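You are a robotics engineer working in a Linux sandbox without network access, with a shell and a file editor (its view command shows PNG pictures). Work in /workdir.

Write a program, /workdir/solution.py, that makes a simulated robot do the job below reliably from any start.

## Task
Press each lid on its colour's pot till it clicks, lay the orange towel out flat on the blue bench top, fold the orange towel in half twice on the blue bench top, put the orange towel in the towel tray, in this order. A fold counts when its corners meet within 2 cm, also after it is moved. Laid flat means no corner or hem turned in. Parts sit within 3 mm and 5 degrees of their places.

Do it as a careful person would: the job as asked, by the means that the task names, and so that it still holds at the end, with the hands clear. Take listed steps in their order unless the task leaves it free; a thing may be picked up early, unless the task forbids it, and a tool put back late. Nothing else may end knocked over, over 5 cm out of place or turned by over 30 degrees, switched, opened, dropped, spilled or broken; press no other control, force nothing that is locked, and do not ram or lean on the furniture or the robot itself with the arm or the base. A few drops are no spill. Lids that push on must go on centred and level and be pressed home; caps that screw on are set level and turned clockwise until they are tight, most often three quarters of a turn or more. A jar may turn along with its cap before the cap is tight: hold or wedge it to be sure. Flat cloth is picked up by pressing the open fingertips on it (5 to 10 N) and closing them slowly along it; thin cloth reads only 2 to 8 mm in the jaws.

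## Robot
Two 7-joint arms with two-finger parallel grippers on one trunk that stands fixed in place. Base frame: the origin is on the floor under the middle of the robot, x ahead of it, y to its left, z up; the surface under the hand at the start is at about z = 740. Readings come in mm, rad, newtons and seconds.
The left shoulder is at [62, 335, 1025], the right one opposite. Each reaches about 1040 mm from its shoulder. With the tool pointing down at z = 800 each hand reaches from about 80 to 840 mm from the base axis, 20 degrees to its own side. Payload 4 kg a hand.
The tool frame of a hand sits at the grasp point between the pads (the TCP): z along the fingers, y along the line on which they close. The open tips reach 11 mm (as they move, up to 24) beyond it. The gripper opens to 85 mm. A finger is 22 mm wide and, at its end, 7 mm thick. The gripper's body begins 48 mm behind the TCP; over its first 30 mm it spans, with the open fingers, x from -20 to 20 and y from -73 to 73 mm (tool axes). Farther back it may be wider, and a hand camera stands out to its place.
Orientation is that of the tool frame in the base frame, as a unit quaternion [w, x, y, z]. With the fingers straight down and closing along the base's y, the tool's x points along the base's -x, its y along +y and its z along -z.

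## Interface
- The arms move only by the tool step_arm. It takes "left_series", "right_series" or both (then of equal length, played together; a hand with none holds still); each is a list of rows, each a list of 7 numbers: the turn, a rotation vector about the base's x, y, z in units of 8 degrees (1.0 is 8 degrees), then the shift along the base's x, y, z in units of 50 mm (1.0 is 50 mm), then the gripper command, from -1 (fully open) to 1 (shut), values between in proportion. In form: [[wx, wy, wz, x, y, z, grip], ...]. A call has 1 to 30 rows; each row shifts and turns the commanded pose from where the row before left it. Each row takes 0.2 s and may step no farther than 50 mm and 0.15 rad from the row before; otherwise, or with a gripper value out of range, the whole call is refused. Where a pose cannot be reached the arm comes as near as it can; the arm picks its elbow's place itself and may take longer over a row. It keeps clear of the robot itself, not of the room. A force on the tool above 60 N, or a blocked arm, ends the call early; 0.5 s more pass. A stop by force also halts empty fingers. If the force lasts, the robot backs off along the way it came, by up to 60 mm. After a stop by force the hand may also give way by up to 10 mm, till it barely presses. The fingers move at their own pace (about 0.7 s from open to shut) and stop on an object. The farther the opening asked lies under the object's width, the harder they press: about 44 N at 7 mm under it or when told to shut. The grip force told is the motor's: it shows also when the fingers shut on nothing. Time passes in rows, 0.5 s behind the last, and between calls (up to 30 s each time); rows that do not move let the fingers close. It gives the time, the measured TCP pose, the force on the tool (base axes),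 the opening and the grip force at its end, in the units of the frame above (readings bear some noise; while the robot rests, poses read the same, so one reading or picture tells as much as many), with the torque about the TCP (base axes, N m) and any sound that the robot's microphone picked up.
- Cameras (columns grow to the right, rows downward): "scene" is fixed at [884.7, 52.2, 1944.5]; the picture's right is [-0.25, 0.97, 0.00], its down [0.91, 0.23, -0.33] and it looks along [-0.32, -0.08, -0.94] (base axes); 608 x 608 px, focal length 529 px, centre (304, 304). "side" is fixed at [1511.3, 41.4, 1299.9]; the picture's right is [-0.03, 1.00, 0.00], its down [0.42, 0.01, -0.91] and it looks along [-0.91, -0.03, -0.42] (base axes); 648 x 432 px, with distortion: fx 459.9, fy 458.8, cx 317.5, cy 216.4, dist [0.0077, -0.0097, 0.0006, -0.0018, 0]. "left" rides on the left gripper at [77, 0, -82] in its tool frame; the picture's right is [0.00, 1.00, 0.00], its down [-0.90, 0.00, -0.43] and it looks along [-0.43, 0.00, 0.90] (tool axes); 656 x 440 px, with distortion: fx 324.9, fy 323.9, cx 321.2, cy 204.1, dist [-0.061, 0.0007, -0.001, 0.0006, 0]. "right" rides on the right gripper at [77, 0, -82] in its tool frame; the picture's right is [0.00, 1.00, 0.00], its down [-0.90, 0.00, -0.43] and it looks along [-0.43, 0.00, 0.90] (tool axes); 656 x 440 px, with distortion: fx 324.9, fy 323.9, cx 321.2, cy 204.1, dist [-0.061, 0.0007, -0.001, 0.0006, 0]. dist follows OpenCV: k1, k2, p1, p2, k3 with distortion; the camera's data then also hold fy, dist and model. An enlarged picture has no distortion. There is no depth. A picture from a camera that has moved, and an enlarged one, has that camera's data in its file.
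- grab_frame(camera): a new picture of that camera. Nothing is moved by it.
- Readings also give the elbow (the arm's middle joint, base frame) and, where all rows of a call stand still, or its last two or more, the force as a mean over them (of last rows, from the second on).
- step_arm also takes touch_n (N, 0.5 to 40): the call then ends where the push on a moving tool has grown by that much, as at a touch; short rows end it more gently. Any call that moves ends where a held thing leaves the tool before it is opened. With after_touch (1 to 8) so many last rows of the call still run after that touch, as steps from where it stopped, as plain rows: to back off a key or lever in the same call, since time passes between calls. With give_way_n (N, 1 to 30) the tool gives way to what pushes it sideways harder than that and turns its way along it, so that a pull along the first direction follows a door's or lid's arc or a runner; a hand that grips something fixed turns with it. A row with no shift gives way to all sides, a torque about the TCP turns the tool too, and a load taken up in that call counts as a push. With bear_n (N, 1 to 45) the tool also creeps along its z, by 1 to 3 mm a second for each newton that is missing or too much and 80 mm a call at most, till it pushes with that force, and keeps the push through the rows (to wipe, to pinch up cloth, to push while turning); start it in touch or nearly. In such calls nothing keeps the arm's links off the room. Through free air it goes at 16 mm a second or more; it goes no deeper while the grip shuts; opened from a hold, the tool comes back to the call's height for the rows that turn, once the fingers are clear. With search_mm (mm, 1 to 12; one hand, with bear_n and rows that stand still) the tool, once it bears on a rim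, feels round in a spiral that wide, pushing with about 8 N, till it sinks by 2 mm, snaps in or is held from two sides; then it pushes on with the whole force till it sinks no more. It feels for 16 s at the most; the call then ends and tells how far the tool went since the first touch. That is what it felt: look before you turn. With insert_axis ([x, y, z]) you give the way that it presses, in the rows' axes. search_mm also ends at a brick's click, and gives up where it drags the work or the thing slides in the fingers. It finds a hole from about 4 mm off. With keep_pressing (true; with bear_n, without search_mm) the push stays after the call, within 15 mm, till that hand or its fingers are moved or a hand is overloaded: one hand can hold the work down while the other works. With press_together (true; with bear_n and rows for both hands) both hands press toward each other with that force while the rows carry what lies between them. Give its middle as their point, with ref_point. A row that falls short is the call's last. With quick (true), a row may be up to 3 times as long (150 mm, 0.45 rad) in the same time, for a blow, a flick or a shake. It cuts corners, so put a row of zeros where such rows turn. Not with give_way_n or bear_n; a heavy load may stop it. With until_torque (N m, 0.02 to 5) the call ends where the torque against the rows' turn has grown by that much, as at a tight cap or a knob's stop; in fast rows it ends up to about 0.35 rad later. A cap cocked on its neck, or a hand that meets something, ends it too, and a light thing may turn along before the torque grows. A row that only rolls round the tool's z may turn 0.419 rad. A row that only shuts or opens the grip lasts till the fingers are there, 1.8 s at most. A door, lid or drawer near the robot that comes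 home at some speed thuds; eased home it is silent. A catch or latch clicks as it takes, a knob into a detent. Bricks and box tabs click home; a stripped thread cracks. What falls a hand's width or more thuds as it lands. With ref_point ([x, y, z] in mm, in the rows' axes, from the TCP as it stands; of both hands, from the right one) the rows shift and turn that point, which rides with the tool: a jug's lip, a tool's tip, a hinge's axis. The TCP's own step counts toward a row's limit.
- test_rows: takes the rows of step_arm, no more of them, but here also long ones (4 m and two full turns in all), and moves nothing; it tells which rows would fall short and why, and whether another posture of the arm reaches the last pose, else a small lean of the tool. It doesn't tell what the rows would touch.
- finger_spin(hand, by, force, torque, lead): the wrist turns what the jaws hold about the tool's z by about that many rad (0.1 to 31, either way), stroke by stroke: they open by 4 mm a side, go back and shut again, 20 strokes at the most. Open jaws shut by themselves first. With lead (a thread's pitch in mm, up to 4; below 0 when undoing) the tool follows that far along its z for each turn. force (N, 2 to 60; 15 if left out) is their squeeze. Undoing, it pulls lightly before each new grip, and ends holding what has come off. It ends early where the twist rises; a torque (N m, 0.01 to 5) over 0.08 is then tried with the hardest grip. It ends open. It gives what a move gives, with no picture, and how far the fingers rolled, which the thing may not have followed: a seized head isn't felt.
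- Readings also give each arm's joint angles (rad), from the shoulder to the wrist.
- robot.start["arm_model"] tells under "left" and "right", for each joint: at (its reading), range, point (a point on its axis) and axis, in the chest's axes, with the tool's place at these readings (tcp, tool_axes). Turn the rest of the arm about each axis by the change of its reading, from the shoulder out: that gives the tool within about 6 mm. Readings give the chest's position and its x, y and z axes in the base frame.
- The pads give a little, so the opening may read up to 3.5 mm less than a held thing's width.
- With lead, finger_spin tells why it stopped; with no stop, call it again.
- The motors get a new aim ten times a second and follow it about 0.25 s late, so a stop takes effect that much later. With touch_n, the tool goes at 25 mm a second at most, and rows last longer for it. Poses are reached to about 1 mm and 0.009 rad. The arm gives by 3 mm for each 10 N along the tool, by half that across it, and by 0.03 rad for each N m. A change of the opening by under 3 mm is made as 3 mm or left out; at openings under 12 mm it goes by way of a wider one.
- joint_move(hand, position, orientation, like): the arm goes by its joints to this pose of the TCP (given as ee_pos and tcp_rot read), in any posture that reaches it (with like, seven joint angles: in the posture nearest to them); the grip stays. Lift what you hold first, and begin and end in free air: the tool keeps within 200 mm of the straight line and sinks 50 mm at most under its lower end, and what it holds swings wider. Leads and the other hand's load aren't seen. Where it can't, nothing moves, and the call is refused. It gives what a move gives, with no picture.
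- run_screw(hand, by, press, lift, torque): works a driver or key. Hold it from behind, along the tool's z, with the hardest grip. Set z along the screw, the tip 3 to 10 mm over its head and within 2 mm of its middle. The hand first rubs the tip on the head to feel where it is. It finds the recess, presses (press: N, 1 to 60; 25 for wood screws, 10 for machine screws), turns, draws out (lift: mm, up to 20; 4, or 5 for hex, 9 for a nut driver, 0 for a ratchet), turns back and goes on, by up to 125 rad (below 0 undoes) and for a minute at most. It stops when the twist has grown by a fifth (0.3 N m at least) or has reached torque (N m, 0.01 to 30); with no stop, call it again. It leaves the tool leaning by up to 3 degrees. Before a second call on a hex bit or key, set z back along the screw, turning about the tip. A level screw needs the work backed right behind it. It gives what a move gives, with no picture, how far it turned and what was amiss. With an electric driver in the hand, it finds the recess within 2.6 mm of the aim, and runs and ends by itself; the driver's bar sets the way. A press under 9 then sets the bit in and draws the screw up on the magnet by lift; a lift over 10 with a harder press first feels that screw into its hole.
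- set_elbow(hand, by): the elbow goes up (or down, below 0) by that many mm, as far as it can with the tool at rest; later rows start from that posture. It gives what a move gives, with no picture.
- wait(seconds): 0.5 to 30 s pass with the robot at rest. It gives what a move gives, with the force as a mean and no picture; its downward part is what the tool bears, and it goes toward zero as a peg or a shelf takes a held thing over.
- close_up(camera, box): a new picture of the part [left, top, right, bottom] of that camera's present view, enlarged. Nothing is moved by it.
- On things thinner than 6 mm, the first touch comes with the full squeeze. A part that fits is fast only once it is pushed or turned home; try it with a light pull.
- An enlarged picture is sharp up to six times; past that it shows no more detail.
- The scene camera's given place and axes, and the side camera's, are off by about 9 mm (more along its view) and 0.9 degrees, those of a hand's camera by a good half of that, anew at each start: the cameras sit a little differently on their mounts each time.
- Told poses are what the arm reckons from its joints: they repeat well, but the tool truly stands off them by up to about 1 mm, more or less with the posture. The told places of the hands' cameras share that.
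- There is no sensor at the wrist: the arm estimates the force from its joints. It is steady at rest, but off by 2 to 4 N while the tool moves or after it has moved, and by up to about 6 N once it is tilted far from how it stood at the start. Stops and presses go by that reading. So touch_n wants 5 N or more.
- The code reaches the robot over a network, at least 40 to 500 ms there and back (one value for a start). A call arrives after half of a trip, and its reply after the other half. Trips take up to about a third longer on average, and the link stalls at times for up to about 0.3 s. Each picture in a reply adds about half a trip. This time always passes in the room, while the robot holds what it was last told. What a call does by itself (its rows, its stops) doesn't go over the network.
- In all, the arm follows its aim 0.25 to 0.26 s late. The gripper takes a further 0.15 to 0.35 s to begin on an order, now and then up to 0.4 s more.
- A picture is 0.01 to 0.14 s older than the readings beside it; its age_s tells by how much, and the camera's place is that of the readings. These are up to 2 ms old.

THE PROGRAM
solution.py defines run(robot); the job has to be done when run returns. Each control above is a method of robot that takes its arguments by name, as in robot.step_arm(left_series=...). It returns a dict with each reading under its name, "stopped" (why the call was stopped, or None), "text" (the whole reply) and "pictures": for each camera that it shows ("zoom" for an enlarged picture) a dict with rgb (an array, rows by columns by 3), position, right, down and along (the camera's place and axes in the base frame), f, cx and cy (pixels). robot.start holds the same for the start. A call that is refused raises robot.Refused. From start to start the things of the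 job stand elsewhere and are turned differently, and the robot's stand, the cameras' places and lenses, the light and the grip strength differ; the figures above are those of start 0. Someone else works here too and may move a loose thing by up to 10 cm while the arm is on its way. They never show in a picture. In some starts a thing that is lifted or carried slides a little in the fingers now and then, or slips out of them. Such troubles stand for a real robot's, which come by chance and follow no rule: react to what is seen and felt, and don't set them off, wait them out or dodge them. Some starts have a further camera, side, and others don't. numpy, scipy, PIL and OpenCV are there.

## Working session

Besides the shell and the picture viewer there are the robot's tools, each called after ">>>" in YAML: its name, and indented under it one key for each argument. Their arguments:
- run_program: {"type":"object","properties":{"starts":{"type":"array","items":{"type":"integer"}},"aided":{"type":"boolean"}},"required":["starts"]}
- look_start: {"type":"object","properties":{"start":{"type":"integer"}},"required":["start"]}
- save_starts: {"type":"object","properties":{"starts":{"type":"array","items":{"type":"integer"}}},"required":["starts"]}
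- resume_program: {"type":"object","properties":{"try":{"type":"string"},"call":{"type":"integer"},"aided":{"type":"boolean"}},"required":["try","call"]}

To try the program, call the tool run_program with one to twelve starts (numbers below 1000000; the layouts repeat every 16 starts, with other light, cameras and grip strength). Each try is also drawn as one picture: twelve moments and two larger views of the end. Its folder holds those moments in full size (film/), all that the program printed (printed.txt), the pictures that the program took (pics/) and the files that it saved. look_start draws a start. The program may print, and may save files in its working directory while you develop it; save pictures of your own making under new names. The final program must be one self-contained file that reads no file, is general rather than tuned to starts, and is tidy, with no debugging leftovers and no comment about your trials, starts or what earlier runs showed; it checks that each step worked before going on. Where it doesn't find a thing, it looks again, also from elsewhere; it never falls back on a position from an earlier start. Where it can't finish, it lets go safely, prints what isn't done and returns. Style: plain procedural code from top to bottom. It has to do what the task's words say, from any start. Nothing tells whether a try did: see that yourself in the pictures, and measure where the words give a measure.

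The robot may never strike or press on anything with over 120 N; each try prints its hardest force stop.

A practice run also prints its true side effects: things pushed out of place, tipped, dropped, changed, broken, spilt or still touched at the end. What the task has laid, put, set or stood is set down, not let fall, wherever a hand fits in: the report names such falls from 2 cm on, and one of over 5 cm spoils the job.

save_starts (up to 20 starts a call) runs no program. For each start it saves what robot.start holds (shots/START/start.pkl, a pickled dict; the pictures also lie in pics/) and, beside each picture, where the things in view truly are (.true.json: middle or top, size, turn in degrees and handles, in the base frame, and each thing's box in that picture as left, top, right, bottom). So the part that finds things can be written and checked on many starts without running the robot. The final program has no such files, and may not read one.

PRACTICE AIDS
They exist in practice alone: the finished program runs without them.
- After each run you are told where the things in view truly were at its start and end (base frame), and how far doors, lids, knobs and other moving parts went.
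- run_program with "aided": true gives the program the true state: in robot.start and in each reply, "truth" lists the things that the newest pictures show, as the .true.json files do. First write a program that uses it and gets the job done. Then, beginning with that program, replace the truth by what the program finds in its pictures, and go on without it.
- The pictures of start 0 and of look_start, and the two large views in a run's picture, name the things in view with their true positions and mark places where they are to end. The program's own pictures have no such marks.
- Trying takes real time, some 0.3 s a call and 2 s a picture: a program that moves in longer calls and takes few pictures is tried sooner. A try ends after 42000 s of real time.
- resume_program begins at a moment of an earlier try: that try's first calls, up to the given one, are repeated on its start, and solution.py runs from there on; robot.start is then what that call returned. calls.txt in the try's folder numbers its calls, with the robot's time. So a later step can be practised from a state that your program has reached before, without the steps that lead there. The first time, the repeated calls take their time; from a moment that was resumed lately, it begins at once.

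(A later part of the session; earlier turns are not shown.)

```bash
cd /workdir; ls; ls runs | tail -20; cat build.py; wc -l src/*.py
```

```text
build.py
dev
pics
runs
shots
solution.py
src
src_028
src_037
src_038
src_052
src_056
src_old1
start0
v
052_start105
053_start105
054_start105
055_start105
056_start0
056_start1
056_start10
056_start12
056_start13
056_start15
056_start2
056_start3
056_start4
056_start5
056_start6
056_start8
057_start105
058_start105
059_start105
060_start105
"""build.py [final] [runfile]: joins src/*.py into solution.py"""
import sys,glob,re
final='final' in sys.argv
alt=[a for a in sys.argv[1:] if a.endswith('.py')]
files=sorted(glob.glob('/workdir/src/[0-9]*.py'))
text=''.join(open(f).read() for f in files)+''.join('\n\n'+open(f).read() for f in alt)
if final: text=''.join(l for l in text.splitlines(True) if not l.rstrip().endswith('#dev'))
else: text=text.replace('import cv2\n',"import sys; sys.path.insert(0,'/workdir/dev')\nfrom tracer import Trace\nnote=lambda *a:None\nimport cv2\n",1)
open('/workdir/solution.py','w').write(text)
compile(text,'solution.py','exec'); print(len(text.splitlines()),'lines')
  228 src/10_motion.py
   76 src/20_seeing.py
  273 src/30_lids.py
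  110 src/35_bench.py
  187 src/40_towelsight.py
  291 src/50_handling.py
  222 src/60_spread.py
  190 src/70_fold.py
   24 src/90_run.py
 1601 total
```

```bash
cd /workdir; cat src/10_motion.py src/50_handling.py src/70_fold.py src/90_run.py
```

```text
"""Caps the four paint pots, then spreads the towel, folds it twice and lays it in the tray.

Lengths are in mm and angles in degrees, in the base frame. A pose of a hand is an array of seven:
the place of its TCP (3), the lean of its fingers toward x and y (2), its yaw and its opening.
"""
import cv2
import numpy as np
from scipy.optimize import least_squares
from scipy.spatial.transform import Rotation

HANDS = ("left", "right")
SIDE = {"left": 1, "right": -1}
OTHER = {"left": "right", "right": "left"}
SHOULDER = {"left": np.array([62.0, 335.0, 1025.0]), "right": np.array([62.0, -335.0, 1025.0])}
UPPER_ARM, FOREARM, HAND_LENGTH = 421.0, 314.0, 310.0
FINGERS_DOWN = np.diag([-1.0, 1.0, -1.0])
CAMERA_PLACE = np.array([77.0, 0.0, -82.0])
SIGHT_LINE = np.array([-0.391, 0.0, 0.921])   # through a hand camera's picture, a little above its middle
UP = np.array([0.0, 0.0, 1.0])
BENCH = 740.0
OPEN, FINGER_WIDTH = 85.0, 22.0

state = {}   # the robot, its latest reply, and what has been found out about the room
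aim = {}     # the pose that each hand was last brought to
mount = {}   # how each hand camera sits off its told place: a shift and a turn in tool axes


class Trouble(Exception):
    """The job cannot go on."""


# ---------------------------------------------------------------- geometry

def length(vector):
    return float(np.linalg.norm(vector))


def unit(vector):
    return np.asarray(vector, float) / max(length(vector), 1e-9)


def heading(angle):
    return np.array([np.cos(np.radians(angle)), np.sin(np.radians(angle))])


def left_of(direction):
    return np.array([-direction[1], direction[0]])


def angle_of(vector):
    return float(np.degrees(np.arctan2(vector[1], vector[0])))


def wrap(angle, period=360):
    return (angle + period / 2) % period - period / 2


def bearing(hand, place):
    """The direction from the hand's shoulder to a place."""
    return angle_of(np.asarray(place)[:2] - SHOULDER[hand][:2])


def pose(place, z, yaw, opening, lean=(0, 0)):
    return np.array([place[0], place[1], z, lean[0], lean[1], yaw, opening], float)


def shifted(old, shift=(0, 0, 0), opening=None):
    new = old.copy()
    new[:len(shift)] += shift
    if opening is not None:
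        new[6] = opening
    return new


def tool_axes(at):
    lean = Rotation.from_rotvec([at[4], -at[3], 0], degrees=True)
    return (lean * Rotation.from_euler("z", at[5], degrees=True)).as_matrix() @ FINGERS_DOWN


def tip_reach(opening):
    """How far the fingertips stand beyond the TCP."""
    return np.sqrt(57.15 ** 2 - (opening / 2 - 6) ** 2) - 32.85


def within_reach(hand, at):
    """Whether the arm gets there with its elbow up, neither stretched out nor too bent at the wrist."""
    fingers = tool_axes(at)[:, 2]
    wrist = at[:3] - HAND_LENGTH * fingers - SHOULDER[hand]
    far = length(wrist)
    if not 260 < far < 712:
        return False
    bend = np.arccos((FOREARM ** 2 + far ** 2 - UPPER_ARM ** 2) / (2 * FOREARM * far))
    rise = np.arctan2(wrist[2], length(wrist[:2])) - bend
    forearm = np.append(unit(wrist[:2]) * np.cos(rise), np.sin(rise))
    return forearm @ fingers > np.cos(np.radians(103))


def leant_out(hand, at):
    """The pose with its fingers leant away from the shoulder, or toward it, as far as reaching it takes."""
    outward = heading(bearing(hand, at))
    for lean in sorted(range(-30, 80, 2), key=abs):
        new = shifted(at, [0, 0, 0, *(lean * outward)])
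        if within_reach(hand, new):
            return new
    return at


# ---------------------------------------------------------------- motion

def reading(hand, name):
    return np.array(state["reply"][hand + "_" + name], float)


def measured_axes(hand):
    return Rotation.from_quat(np.roll(reading(hand, "tcp_rot"), -1)).as_matrix()


def adopt_measured_pose(hand):
    axes = measured_axes(hand)
    lean = unit(axes[:2, 2]) * np.degrees(np.arccos(np.clip(-axes[2, 2], -1, 1)))
    upright = Rotation.from_rotvec([-lean[1], lean[0], 0], degrees=True).as_matrix() @ axes
    yaw = aim[hand][5] + wrap(angle_of(-upright[:, 0]) - aim[hand][5])
    aim[hand] = np.array([*reading(hand, "ee_pos"), *lean, yaw, aim[hand][6]])


def row_between(old, new):
    turn = Rotation.from_matrix(tool_axes(new) @ tool_axes(old).T).as_rotvec(degrees=True)
    grip = np.clip(1 - 2 * new[6] / OPEN, -1, 1)
    return [round(float(value), 6) for value in (*(turn / 8), *((new[:3] - old[:3]) / 50), grip)]


def move(*legs, step=45.0, **options):
    """Moves through the legs and tells whether the end was reached.

    A leg is a dict of poses by hand. It may also set its own "step" a row, or its least number of "rows".
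    """
    hands = [hand for hand in HANDS if any(hand in leg for leg in legs)]
    track = [{hand: aim[hand] for hand in hands}]
    for leg in legs:
        start = track[-1]
        change = {hand: leg.get(hand, start[hand]) - start[hand] for hand in hands}
        rows = max(max(length(way[:3]) / leg.get("step", step), (length(way[3:5]) + abs(way[5])) / 8)
                   for way in change.values())
        rows = max(leg.get("rows", 1), int(np.ceil(rows - 1e-6)))
        for row in range(1, rows + 1):
            track.append({hand: shifted(start[hand], way[:6] * row / rows, start[hand][6] + way[6])
                          for hand, way in change.items()})
    state["told"] = ""
    for first in range(0, len(track) - 1, 30):
        part = track[first:first + 31]
        series = {hand + "_series": [row_between(old[hand], new[hand]) for old, new in zip(part, part[1:])]
                  for hand in hands}
        state["reply"] = state["robot"].step_arm(**series, **options)
        state["told"] += state["reply"]["text"]
        aim.update(part[-1])
        cut_short = bool(state["reply"]["stopped"]) or "out of reach" in state["reply"]["text"]
        if cut_short:
            break
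    for hand in hands:
        adopt_measured_pose(hand)
    return not cut_short


def set_opening(hands, opening):
    move({hand: shifted(aim[hand], opening=opening) for hand in hands})


def swing_to(hand, at):
    """Goes to a pose in free air by the joints, which also brings the elbow up."""
    posture = [-np.radians(bearing(hand, at)), 0.45, 0.0, 1.5, 0.0, 1.2, 0.0]
    orientation = np.roll(Rotation.from_matrix(tool_axes(at)).as_quat(), 1)
    try:
        state["reply"] = state["robot"].joint_move(
            hand=hand, position=at[:3].tolist(), orientation=orientation.tolist(), like=posture)
    except state["robot"].Refused:
        return False
    aim[hand] = shifted(at, opening=aim[hand][6])
    adopt_measured_pose(hand)
    return length(aim[hand][:3] - at[:3]) < 10


def raise_elbow(hand):
    try:
        state["reply"] = state["robot"].set_elbow(hand=hand, by=200)
    except state["robot"].Refused:
        pass


def travel(hand, to, height=870.0):
    """Takes an empty hand to a pose, crossing the bench at a safe height; tells whether it got there."""
    def raised(at):
        return leant_out(hand, shifted(at, [0, 0, max(0.0, height - at[2])]))

    def cross():
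        return move(*[{hand: raised(at)} for at in (aim[hand], to) if at[2] < height - 1], {hand: to})

    if cross():
        return True
    for arm in HANDS:
        raise_elbow(arm)
    if cross():
        return True
    move({hand: shifted(aim[hand], [0, 0, max(0.0, 930 - aim[hand][2])])})
    above = raised(shifted(to, [0, 0, max(0.0, 930 - to[2])]))
    return swing_to(hand, above) and move({hand: to})


def rest_pose(hand):
    place = SHOULDER[hand][:2] + [330, SIDE[hand] * 220]
    return pose(place, 1000, bearing(hand, place) + 180, OPEN)


def park(hand):
    if length(aim[hand][:3] - rest_pose(hand)[:3]) > 30:
        travel(hand, rest_pose(hand))


def take_over(robot):
    """Starts both arms off from their resting places with the elbows up."""
    state.clear()
    state.update(robot=robot, reply=robot.start, told="", twist={})
    for hand in HANDS:
        aim[hand] = pose((0, 0), 0, 180, OPEN)
        mount[hand] = np.zeros(6)
        adopt_measured_pose(hand)
    for hand in HANDS:
        if not swing_to(hand, rest_pose(hand)):
            park(hand)


# ---------------------------------------------------------------- handling the towel
#
# A grip is a place, the direction along which the fingers close there, and the direction in which the cloth is to
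# lead off toward the other hand. Cloth buckles best along its weave, so the fingers close along an edge if one shows.

PINCH_OPENING = 40.0
NIP_OPENING = 24.0   # takes up only the top one of several layers
EASING = 14.0        # how far a new pinch is lifted before its thickness is read
FIRM_GRIP = 17.0     # newtons
HEM_INSET, SIDE_INSET = 28.0, 18.0   # how far in from the hem and from the side a corner is pinched


class Lost(Exception):
    """The towel is not held, or does not lie, as it should."""


def thickness(hand):
    return float(reading(hand, "gripper_width"))


def has_cloth(hand):
    return aim[hand][6] == 0 and thickness(hand) >= 0.8


def fingertips(hand):
    return aim[hand][:3] + tool_axes(aim[hand])[:, 2] * tip_reach(aim[hand][6])


def tips_pose(place, height, yaw, opening, lean):
    """The pose that has its fingertips over a place, their lowest edge that high above the bench."""
    at = pose(place, BENCH + height + 11 * np.sin(np.radians(length(lean))), yaw, opening, lean)
    return shifted(at, -tool_axes(at)[:, 2] * tip_reach(opening))


def level_pose(hand, place, height, yaw, opening, lean=(0, 0)):
    """A pose with both fingertips equally high, as near that yaw and lean as the reach allows."""
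    outward = bearing(hand, place)
    askew = wrap(yaw - outward, 180)
    for swivel in range(0, 91, 10):
        eased = np.sign(askew) * min(swivel, abs(askew))
        way = heading(outward + askew - eased)
        for tilt in sorted(range(-24, 25 + swivel // 3, 2), key=lambda tilt: abs(tilt - way @ lean)):
            at = tips_pose(place, height, yaw - eased, opening, tilt * way)
            if within_reach(hand, at) and within_reach(hand, shifted(at, [0, 0, 45])):
                return at
    raise Lost


def holding(hand, place, height, lead, lean=(0, 0)):
    """The pose that holds the pinched cloth over a place, leading off from the fingers along `lead`."""
    outward = bearing(hand, place)
    yaw = outward + 180 + np.clip(wrap(angle_of(lead) - state["twist"][hand] - outward - 180), -140, 140)
    for tilt in sorted(range(-30, 82, 2), key=abs):
        at = tips_pose(place, height, yaw, 0, lean + tilt * heading(outward))
        if within_reach(hand, at):
            break
    return at


def kept_apart(places, pose_for, least_lean=0):
    """Poses over a place for each hand, leant apart as far as wrists and cameras need; a far hand leans least."""
    for lean in np.arange(least_lean, 32, 2):
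        toward = {hand: unit(places.get(OTHER[hand], place) - place) for hand, place in places.items()}
        poses = {hand: pose_for(hand, lean * min(1, 1 + way[0]) * way) for hand, way in toward.items()}
        wrists = [at[:3] - HAND_LENGTH * tool_axes(at)[:, 2] for at in poses.values()]
        cameras = [at[:3] + tool_axes(at) @ CAMERA_PLACE for at in poses.values()]
        if len(poses) == 1 or (length(wrists[0] - wrists[1]) > 240 and length(cameras[0] - cameras[1]) > 110):
            break
    return poses


def both_holding(middle, height, span, line=90.0, trail=0.0):
    """Both hands either side of a place, `line` pointing from the right one to the left one.

    The right hand's fingers lean by `trail` to the left of that line.
    """
    places = {hand: middle + SIDE[hand] * heading(line) * span / 2 for hand in HANDS}
    leans = {"left": 0, "right": trail * heading(line + 90)}
    return kept_apart(places, lambda hand, lean: holding(
        hand, places[hand], height, -SIDE[hand] * heading(line), lean + leans[hand]))


def pinch_yaw(hand, place, closing, lead):
    """Of the two yaws that close the fingers along a direction, the one that leaves the wrist room to turn."""
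    wanted = angle_of(lead) + 180 + 45 * SIDE[hand]
    middle = bearing(hand, place) + 180
    turn = wrap(wanted + wrap(angle_of(closing) + 90 - wanted, 180) - middle)
    return middle + (turn if abs(turn) <= 118 else wrap(turn + 180))


def pressing_poses(grips, opening, least_lean=0):
    """The poses that put the fingertips on the bench at these grips."""
    def pressing(hand, lean):
        return level_pose(hand, grips[hand][0], -2, pinch_yaw(hand, *grips[hand]), opening, lean)

    return kept_apart({hand: grip[0] for hand, grip in grips.items()}, pressing, least_lean)


def hover(poses, plan):
    """Brings the hands over these poses; tells whether the towel still lies as in the plan, if there is one."""
    if not all(travel(hand, shifted(at, [0, 0, 45]), height=at[2] + 90) for hand, at in poses.items()):
        raise Lost
    return plan is None or undisturbed(plan, poses)


def touch_down(poses, pile, plan=None):
    """Brings the fingertips down on cloth at most `pile` high, unless it has been moved; tells whether it did."""
    if not hover(poses, plan):
        return False
    move({hand: shifted(at, [0, 0, pile + 6]) for hand, at in poses.items()}, step=20)
    move(poses, step=5, touch_n=6)
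    return True


def finger_rows(hands, opening, pace, drift=None):
    """Legs that open or shut the fingers by `pace` a row, their tips level; each hand shifts by its drift meanwhile."""
    before = max(aim[hand][6] for hand in hands)
    legs = []
    for part in np.linspace(0, 1, round(abs(opening - before) / pace) + 1)[1:]:
        width = before + part * (opening - before)
        sink = tip_reach(before) - tip_reach(width)
        # Rows that also shift a little do not wait for the fingers, which then move evenly.
        legs.append({hand: shifted(aim[hand], sink * tool_axes(aim[hand])[:, 2]
                                   + part * (drift or {}).get(hand, np.array([0.5, 0, 0])), width) for hand in hands})
    return legs


def work_fingers(hands, opening, force, drift=None):
    """Opens or shuts the fingers slowly while they press on the cloth."""
    move({"rows": 2}, *finger_rows(hands, opening, 5, drift), bear_n=force)


def tighten(hands):
    """Jaws that have come to rest on cloth without squeezing it do so once they are slackened and shut again."""
    for _ in range(3):
        slack = [hand for hand in hands if thickness(hand) > 1 and reading(hand, "grasp_force") < FIRM_GRIP]
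        if slack:
            note('slack', [(hand, thickness(hand), float(reading(hand, 'grasp_force'))) for hand in slack])  #dev
            move(*[{"rows": rows, **{hand: shifted(aim[hand], [0, 0, rise], part * (thickness(hand) + 3)) for hand in slack}}
                   for rise, part, rows in ((-8, 0, 2), (-9, 1, 2), (-8, 0, 4), (0, 0, 2))])


def ease_up(grips):
    """Lifts new holds a little: the fingers only shut fully, and show what they have, once they are off the bench."""
    halfway, lifted = ({hand: shifted(aim[hand], [0, 0, part * EASING]) for hand in grips} for part in (0.5, 1))
< truncated lines 376-424 >
... withdraw(strokes)
    report('smoothed')  #dev


def fingers_fit(place, closing):
    reach = PINCH_OPENING / 2 + 14
    return all(room_at(point) > 3 for point in patch(place, closing, (-reach, 0, reach), left_of(closing), (-13, 13)))


def corner_grip(corner, deep=False):
    """A grip at a point of the outline where the fingers have room, or None."""
    tip, hem, side, inward = (corner[part] for part in ("tip", "hem", "side", "inward"))
    grips = [(tip + depth * inward, heading(angle_of(inward) + turn), inward)
             for depth in (32, 44, 56) for turn in (0, 30, -30, 60, -60)]
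    if corner["woven"] and deep:
        grips.insert(0, (tip + 60 * inward, side, inward))
    elif corner["woven"]:
        grips[:0] = [(tip + (SIDE_INSET + more) * hem + (HEM_INSET + further) * side, side, hem)
                     for more, further in ((0, 0), (12, 0), (0, 12))]
    return next((grip for grip in grips if fingers_fit(*grip[:2])), None)


def take_corner(hand, corner, deep=False, first_opening=PINCH_OPENING):
    """Looks closely at a point of the outline and pinches it up; gives it as seen then, or None."""
    expected = corner["tip"]
    for opening in (first_opening, PINCH_OPENING):
        grip = corner_grip(corner, deep)
        if grip is None:
            return None
        turn = wrap(pinch_yaw(hand, *grip) - bearing(hand, grip[0]) - 180)
        plan = plan_of(look(hand, corner["tip"] + 10 * corner["inward"], BENCH, 250, np.clip(turn, -90, 90)))
        close = [seen for seen in corners_of(plan) if length(seen["tip"] - expected) < 45]
        note('examine', hand, np.round(corner['tip']), [(np.round(c['tip']), c['flaws']) for c in close])  #dev
        if close and close[0]["flaw"] < max(1, corner["flaw"]):
            corner = close[0]
        elif close:
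            corner = dict(corner, tip=nearest([seen["tip"] for seen in close], expected, 45))
        grip = corner_grip(corner, deep)
        if grip is None or not share(plan, "cloth", grip[0]):
            return None
        if pinch({hand: grip}, 14.0 if corner["flaw"] < 1 else 30.0, opening=opening):
            return corner
    return None


def carry(*legs, step=40.0):
    """Moves hands that hold the towel, and makes sure that they still do."""
    arrived = move(*legs, step=step)
    if not arrived or not all(has_cloth(hand) for hand in HANDS if any(hand in leg for leg in legs)):
        raise Lost


def held_line():
    """Middle, span and direction of the line from the right hand's fingertips to the left one's."""
    left, right = fingertips("left")[:2], fingertips("right")[:2]
    return (left + right) / 2, length(left - right), angle_of(left - right)


def hoist(to, height, span, line):
    """Lifts the towel with both hands till it hangs free, then takes it over a place."""
    middle, _, start = held_line()
    turn = wrap(line - start)
    carry({hand: leant_out(hand, shifted(aim[hand], [0, 0, 20])) for hand in HANDS}, step=10)
    carry(*[both_holding(middle + part ** 2 * (to - middle), 20 + min(1, 1.6 * part) * (height - 20), span,
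                         start + part * turn) for part in np.linspace(0, 1, 9)[1:]], step=32)


def tauten(middle, height, most):
    """Draws the hands apart till the cloth between them pulls; gives a span that keeps it nearly taut."""
    taut = not move(both_holding(middle, height, most), step=2.5, touch_n=8)
    span = held_line()[1] - 7 * taut
    note('taut', taut, round(span), reading('left', 'ft_force'), reading('right', 'ft_force'))  #dev
    return span


def laying_path(end, direction, hanging, last_height=5.0):
    """Places and heights for a hold that lets hanging cloth touch down trailing, and lays it out up to `end`."""
    stations = [(1.25 * hanging + 70, hanging + 7), (hanging + 10, hanging - 18), (hanging - 40, hanging - 38),
                (40, 28), (0, last_height)]
    return [(end - way * direction, height) for way, height in stations]


def put_down():
    """Lowers whatever the hands still hold onto the free strip of bench and lets go of it."""
    holders = [hand for hand in HANDS if has_cloth(hand)]
    if len(holders) == 2:
        move(both_holding(strip_place(330), 330, min(held_line()[1], 240)))
    for hand in HANDS:
        if hand not in holders[:1] and length(aim[hand][:3] - rest_pose(hand)[:3]) > 30:
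            let_go([hand])
            park(hand)
    for hand in holders[:1]:
        lead = (0, -SIDE[hand])
        move({hand: leant_out(hand, shifted(aim[hand], [0, 0, max(0.0, 930 - aim[hand][2])]))},
             {hand: holding(hand, strip_place(400), 420, lead)}, {hand: holding(hand, strip_place(130), 20, lead), "step": 30})
        let_go([hand])


# ---------------------------------------------------------------- folding it and putting it away

FOLDED_ONCE = np.array([TOWEL_WIDTH, TOWEL_LENGTH / 2])
FOLDED_TWICE = np.array([TOWEL_LENGTH / 2, TOWEL_WIDTH / 2])
GRIP_MARGIN = 20.0                   # between a hold on a crease and the towel's edge
ROLL_OPENING, ROLL_LEAN = 44.0, 40.0   # of the fingers that take the folded towel by its last crease
HEM_LEAN = 16.0                      # of the fingers that press on the very edge of the hems
FOUR_PLIES = 3.35                    # the least that the jaws read with both layers in them
TOWEL_TIME = 850.0                   # seconds after which no fresh attempt at the towel is begun

# Two ways to leave a crease, as steps outward, upward and in the opening: tipping its ridge over, or letting it sink.
TIPPING = ((5, 0, 10), (10, 1, 20), (15, 2, 30), (22, 5, 30), (29, 9, 30), (34, 16, 30), (36, 32, 30), (36, 60, 30))
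SINKING = ((3, 0, 10), (6, 1, 20), (8, 2, 30), (8, 10, 30), (8, 30, 30), (8, 55, 30))


def neatly_folded(shape, sizes, slack=0):
    """Whether the layers lie on each other so well that they cover hardly more than one of them does."""
    excess = shape["sizes"] - sizes
    return max(-excess.min() - 20, excess.max() - 12, *(shape["ends"] - 21), *(shape["gaps"] - 14), 4 * shape["stray"] - 16) < slack


def grips_along(middle, line, size):
    """A grip at either end of a line across the towel."""
    return {hand: (middle + SIDE[hand] * line * (size / 2 - GRIP_MARGIN), left_of(line), -SIDE[hand] * line)
            for hand in HANDS}


def leave_crease(outward, steps):
    move(*[{hand: leant_out(hand, shifted(aim[hand], [*(way * outward), rise], opening)) for hand in HANDS}
           for way, rise, opening in steps])
    report('released')  #dev


def lay_folded(path, line, trail=0.0, clearance=18.0):
    """Lifts the held crease till the halves hang together, and lays them out along a path.

    Fingers that `trail` toward the loose ends keep the lower layers from falling short of the upper ones.
    """
    span = held_line()[1]
    hoist(path[0][0], path[0][1] + clearance, span, line)
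    report('hanging')  #dev
    carry(both_holding(*path[0], span, line, trail), {"rows": 3}, step=20)
    side_view()  #dev
    carry(*[both_holding(*station, span, line, trail) for station in path[1:-1]], both_holding(*path[-1], span, line), step=18)
    report('laid')  #dev


def short_path(end, direction, drag, floor):
    """Places and heights that lay the twice folded towel out up to `end`, in the tray's width and `drag` more."""
    stations = [(153 + drag, 133), (88, 105), (56, 89), (26, 60), (5, 32), (0, 20)]
    return [(end - way * direction, floor + height) for way, height in stations]


def fold_across(plan):
    """Folds the flat towel hem to hem, with the crease away from the robot; gives its plan."""
    for _ in range(3):
        shape = shape_of(plan)
        if not lies_flat(shape):
            break
        grips = grips_along(shape["centre"], left_of(shape["along"]), TOWEL_WIDTH)
        grips = {hand: (on_stripe(plan, place, closing), closing, lead) for hand, (place, closing, lead) in grips.items()}
        if pinch(grips, 8, plan):
            crease = strip_place(max(232, 560 - state["near"]))
            lay_folded(laying_path(crease, heading(0), TOWEL_LENGTH / 2 - 8), 90)
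            leave_crease(heading(0), TIPPING)
            return overview(430, crease - [100, 0])
        plan = overview()
    raise Lost


def grips_from_hem(hem, line, inset):
    """A grip at either end of a line from the hems to the first crease, the near fingers beginning `inset` in."""
    return {"right": (hem + (inset + FINGER_WIDTH / 2) * line, left_of(line), line),
            "left": (hem + (FOLDED_ONCE[1] - 14) * line, left_of(line), -line)}


def pinch_both_layers(plan, hem, line, inset):
    """Pinches up the doubled towel; loose layers only move as one where the fingertips press on their very edge."""
    if not hover(pressing_poses(grips_from_hem(hem, line, inset), PINCH_OPENING, HEM_LEAN), plan):
        return False
    before = plan_of(snap("right"), BENCH + 1)
    hem = edge_near(before, hem, line)
    grips = grips_from_hem(hem, line, inset)
    if not pinch(grips, 10, only=["right"], least_lean=HEM_LEAN):
        return False
    eased = aim["right"]
    move({"right": shifted(eased, [0, 0, 12])}, step=6)
    after = plan_of(snap("right"), BENCH + 1)
    # A layer that was missed stays behind at one side at least, while the lifted one is drawn in.
    sides = [(hem + 20 * line - 135 * inward, inward) for inward in (left_of(line), -left_of(line))]
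    drawn_in = [(edge_near(after, *side) - edge_near(before, *side)) @ side[1] for side in sides]
    note('drawn in', hem, inset, np.round(drawn_in, 1)); report('lifted')  #dev
    if min(drawn_in) > 9.5 and thickness("right") > FOUR_PLIES and pinch(grips, 16, only=["left"]):
        return True
    move({"right": eased}, step=6)
    undo_pinch(["right"], PINCH_OPENING)
    return False


def fold_again(plan):
    """Folds the doubled towel side to side, with the crease to the right; gives its plan."""
    for count, inset in enumerate((2, 4, 2, 0, 5)):
        shape = shape_of(plan)
        if not neatly_folded(shape, FOLDED_ONCE, 14 if count else 0):
            break
        line = left_of(shape["along"]) * np.sign(left_of(shape["along"])[0])
        if pinch_both_layers(plan, shape["centre"] - shape["sizes"][1] / 2 * line, line, inset):
            crease = np.array([shape["centre"][0], state["middle"] - 20])
            lay_folded(short_path(crease, heading(-90), 30, 0), 0, 35)
            leave_crease(heading(-90), SINKING)
            return overview(400, crease + [0, 50])
        plan = overview(430, shape["centre"])
    raise Lost


def grip_crease(plan, end, line):
    """Takes the roll that the last crease makes by its faces; tells whether both hands hold it.

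    At the hems, where the inner layers are loose, the fingers lean so that the lower one can slide in under the roll.
    """
    inward = left_of(line)
    grips = grips_from_hem(end + 12 * inward, line, 2)
    poses = pressing_poses(grips, ROLL_OPENING)
    place = grips["right"][0]
    shut = holding("right", place, 1, line, ROLL_LEAN * inward)
    _, closing, fingers = tool_axes(shut).T
    poses["right"] = shifted(shut, -55 * fingers - 45 * UP, 60)
    if not hover(poses, plan):
        return False
    edge = edge_near(plan_of(snap("right"), BENCH + 7), place + 12 * line, inward) - 12 * line
    note('roll', np.round(place, 1), np.round(edge, 1))  #dev
    rise = np.sign(closing[2]) * closing * ROLL_OPENING / 2
    under = shifted(shut, np.append(edge + 4 * inward - place, 0) + rise, ROLL_OPENING)
    move({"right": shifted(under, [*(-24 * inward), 14])}, {"right": shifted(under, -20 * inward)},
         {"right": under, "left": shifted(poses["left"], [0, 0, 9])}, step=12)
    report('down')  #dev
    move(*finger_rows(HANDS, 0, 6, {"right": -rise}), {"rows": 2})
    report('shut')  #dev
    ease_up(grips)
    report('eased')  #dev
    if all(thickness(hand) > 1 for hand in HANDS):
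        return True
    ease_down(HANDS)
    move(*finger_rows(HANDS, ROLL_OPENING, 8, {"right": rise}), {"rows": 2})
    withdraw(HANDS)
    return False


def put_in_tray(plan):
    """Takes the folded towel by its last crease into the tray, and checks that it lies there as neatly."""
    find_tray([state["tray"][0]] + tray_spots())
    centre, along, _ = state["tray"]
    for count in range(4):
        shape = shape_of(plan)
        if not neatly_folded(shape, FOLDED_TWICE, 8 if count else 0):
            break
        line = shape["along"]
        if grip_crease(plan, shape["centre"] - shape["sizes"] / 2 @ [line, left_of(line)], line):
            lay_folded(short_path(centre - 68 * left_of(along), -left_of(along), 0, 4), angle_of(along), 35, 50)
            leave_crease(-left_of(along), SINKING)
            move({hand: leant_out(hand, shifted(aim[hand], -110 * tool_axes(aim[hand])[:, 2])) for hand in HANDS})
            shape = shape_of(overview(400, centre))
            if neatly_folded(shape, FOLDED_TWICE, 2) and max(outside("tray", corner) for corner in shape["corners"]) < 0:
                return
            break
        plan = overview(400, shape["centre"])
    raise Lost


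def see_to_towel():
    """Spreads, folds and puts away the towel, beginning again wherever a step has gone wrong."""
    find_free_strip()
    state["deadline"] = state["reply"]["time"] + TOWEL_TIME
    for attempt in range(5):
        plan = spread_towel(stacked=attempt > 0)
        note('STAGE flat')  #dev
        try:
            plan = fold_across(plan)
            note('STAGE fold1')  #dev
            plan = fold_again(plan)
            note('STAGE fold2')  #dev
            put_in_tray(plan)
            note('STAGE tray')  #dev
            return
        except Lost:
            note('LOST', __import__('traceback').format_exc().split('File')[-2:])  #dev
            put_down()
    raise Trouble("the towel did not come out neatly folded")


def run(robot):
    robot = Trace(robot); globals()['note'] = robot.note  #dev
    take_over(robot)
    steps = [(cap_pots, "pressing all lids on"), (see_to_towel, "spreading and folding the towel and putting it in the tray")]
    try:
        while steps:
            steps[0][0]()
            del steps[0]
        print("The lids are on, and the towel lies folded in the tray.")
    except Trouble as trouble:
        print(f"Stopped, as {trouble}. Not done:", "; ".join(words for _, words in steps))
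    for hand in HANDS:
        park(hand)


def side_view():  #dev
    if 'side' in state["robot"].start["pictures"]: state["robot"].grab_frame(camera="side")  #dev
def report(tag):  #dev
    for t in state['reply'].get('truth', []):  #dev
        if t['name'] == 'orange towel':  #dev
            o = np.array(t['own_corners']); d = lambda i, j: round(length(o[i] - o[j]))  #dev
            note('REPORT', tag, 'hems', d(0, 1), d(3, 2), 'sides', d(0, 3), d(1, 2), 'diag', d(0, 2), d(1, 3), 'top', t['top_z'], 'open', t['lies_open'], np.round(o - [0, 0, 740]).astype(int).tolist())  #dev
```

```bash
cd /workdir; cat dev/common.py dev/exp25.py dev/exp21.py dev/expA.py
```

```text
def truth(name):
    for t in state['reply'].get('truth',[]):
        if t['name']==name: return t
def own(): return np.array(truth('orange towel')['own_corners'])
def dev_zone():
    import os,json,glob
    n=int(os.getcwd().split('start')[-1]); state['n']=n; T={}
    for f in sorted(glob.glob(f'/workdir/shots/{n%16}/pics/*.true.json')):
        d=json.load(open(f)); T.update({t['name']:t for t in (d if isinstance(d,list) else d['things'])})
    b=T['blue bench top']['top']; t=T['tray']; a=np.radians(t['yaw'])
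    edge=t['top'][1]-120*abs(np.sin(a))-150*abs(np.cos(a))
    state['near']=b[0]-359; state['middle']=(edge+b[1]-270)/2; state['T']=T; state['rack']=(np.array([state['near']+199,b[1]-300]),heading(0),np.array([152,30]))
    state['tray']=(np.array(t['top'][:2]),heading(wrap(t['yaw']+90,180)),np.array([150,120])); state['twist']={h:180 for h in HANDS}; state['deadline']=1e9
def dev_start(robot,resume=False):
    import pickle
    robot = Trace(robot); globals()['note'] = robot.note
    if resume:
        state.update(robot=robot,reply=robot.start,told='')
        for h in HANDS:
            aim[h]=pose((0,0),0,bearing(h,reading(h,'ee_pos'))+180,0 if thickness(h)<12 else thickness(h)); adopt_measured_pose(h)
    else: take_over(robot)
    dev_zone(); M=pickle.load(open('/workdir/dev/mounts.pkl','rb'))
    if state['n'] in M: mount.update(M[state['n']])
    else: survey()
def rel(tag,mid=None,line=None):
    if mid is None: mid,_,line=held_line()
    o=own(); a=heading(line); note('REL',tag,[(round((p[:2]-mid)@a),round((p[:2]-mid)@left_of(a)),round(p[2]-740)) for p in o],'most',round(max(length(p-q) for p in o for q in o)),'flat',round(max(length((p-q)[:2]) for p in o for q in o)),'top',truth('orange towel')['top_z'],[(thickness(h),float(reading(h,'grasp_force')),float(reading(h,'ft_force')[2])) for h in HANDS])
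def pics():
    for h in HANDS: state['robot'].grab_frame(camera=h)
    side_view()
def slant_pose(hand,target,distance,extra,turn=0):
    out=bearing(hand,target)+turn; at=pose((0,0),0,out+180,OPEN,(23+extra)*heading(out))
    at[:3]=target-tool_axes(at)@(CAMERA_PLACE+distance*SIGHT_LINE); return at
def zoom(hand,target,half=55):
    v=snap(hand); c=to_pixels(v,target)[0]; c=np.clip(c,[half*1.5,half],[655-half*1.5,439-half])
    state['robot'].close_up(camera=hand,box=[int(c[0]-half*1.5),int(c[1]-half),int(c[0]+half*1.5),int(c[1]+half)])
def moved(tag,o0):
    note('MOVED',tag,np.round(own()-o0).astype(int).tolist(),'top',truth('orange towel')['top_z'],[(thickness(h),float(reading(h,'grasp_force'))) for h in HANDS],np.round(fingertips('right'),1))
def side_zoom(target,half=45):
    if 'side' not in state['cams']: return
    p=state['cams']['side']; d=np.array(target)-p['position']; z=d@np.array(p['along'])
    c=np.array([p['cx']+p['f']*(d@np.array(p['right']))/z,p['cy']+p['f']*(d@np.array(p['down']))/z])
    state['robot'].close_up(camera='side',box=[int(c[0]-half*1.5),int(c[1]-half),int(c[0]+half*1.5),int(c[1]+half)])
def cams(robot):
    state['cams']={}
    for c in ('side','scene'):
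        try: state['cams'][c]=state['robot'].grab_frame(camera=c)['pictures'][c]
        except state['robot'].Refused: pass
def log(tag,sgn=1):
    o=own(); f=fingertips('right'); idx=[3,0,1,2]
    tr=[round(sgn*(o[i][1]-f[1])) for i in idx]
    note('LOG',tag,'h',round(f[2]-740),'trail',tr,'rel',[t-tr[1] for t in tr],'z',[round(o[i][2]-740) for i in idx],'x',[round(o[i][0]) for i in idx],'most',round(max(length(p-q) for p in o for q in o)),thickness('right'))
TAIL=[(56,89),(26,60),(5,32),(0,20)]
V=[('B drag0',[(153,133),(88,105)]+TAIL,35,1),
('B flipped',[(153,133),(88,105)]+TAIL,0,-1),
('C',[(128,135),(88,108)]+TAIL,35,1),
('C flipped',[(128,135),(88,108)]+TAIL,0,-1),
('G',[(100,135),(75,105),(50,72),(20,40),(0,20)],35,1),
('A drag30',[(183,133),(88,105)]+TAIL,35,1)]
DY={60:9,61:4.5,62:-4}
def run(robot):
    import os; dy=DY[int(os.getcwd().split('/')[-1][:3])]
    dev_start(robot,True); state['near']=321.; state['middle']=-86.5; cams(robot)
    plan=plan_of(snap('left')); report('start')
    for inset in (2,2,3,1):
        shape=shape_of(plan)
        line = left_of(shape["along"]) * np.sign(left_of(shape["along"])[0])
        if pinch_both_layers(plan, shape["centre"] - shape["sizes"][1] / 2 * line + dy*left_of(line), line, inset): break
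        plan=overview(430,shape['centre'])
    else: return
    span=held_line()[1]; x=shape['centre'][0]; P=lambda w,h,t=0,s=1: both_holding(np.array([x,-30+s*(w-76.)]),h,span,0,t)
    hoist(np.array([x,40.]),152,span,0); log('hoisted')
    for name,st,tilt,s in V:
        carry(P(st[0][0],152,tilt,s),{'rows':3},step=20); log('hang',s)
        carry(P(*st[0],tilt,s),{'rows':3},step=20)
        carry(*[P(*q,tilt,s) for q in st[1:-1]],P(*st[-1],0,s),step=18); log(name,s)
        o=own()
        if max(length(p-q) for p in o for q in o)>45: return
        carry(P(10,60,0,s),P(50,120,0,s),P(76,152,0,s),step=25)
_report=report
def report(tag):
    _report(tag); o=own().mean(0); side_zoom([560,o[1]-60,790])
    if tag in('laid','released','down','shut'): state['robot'].grab_frame(camera='right')
def run(robot):
    dev_start(robot,True); state['near']=321.; state['middle']=-86.5; cams(robot)
    plan=plan_of(snap('left'))
    try:
        plan=fold_again(plan); note('STAGE fold2'); put_in_tray(plan); note('STAGE tray')
    except Lost: note('LOST')
TOWEL_TIME = 170
def run(robot):
    robot = Trace(robot); globals()['note'] = robot.note
    take_over(robot); raise_elbow('right'); note('elbow',reading('right','elbow')); state['inject'] = 1.8
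    for step in (cap_pots, see_to_towel):
        try: step(); print('done', step.__name__)
        except Trouble as t: print('TROUBLE', t); park('right')
    for hand in HANDS: park(hand)
```

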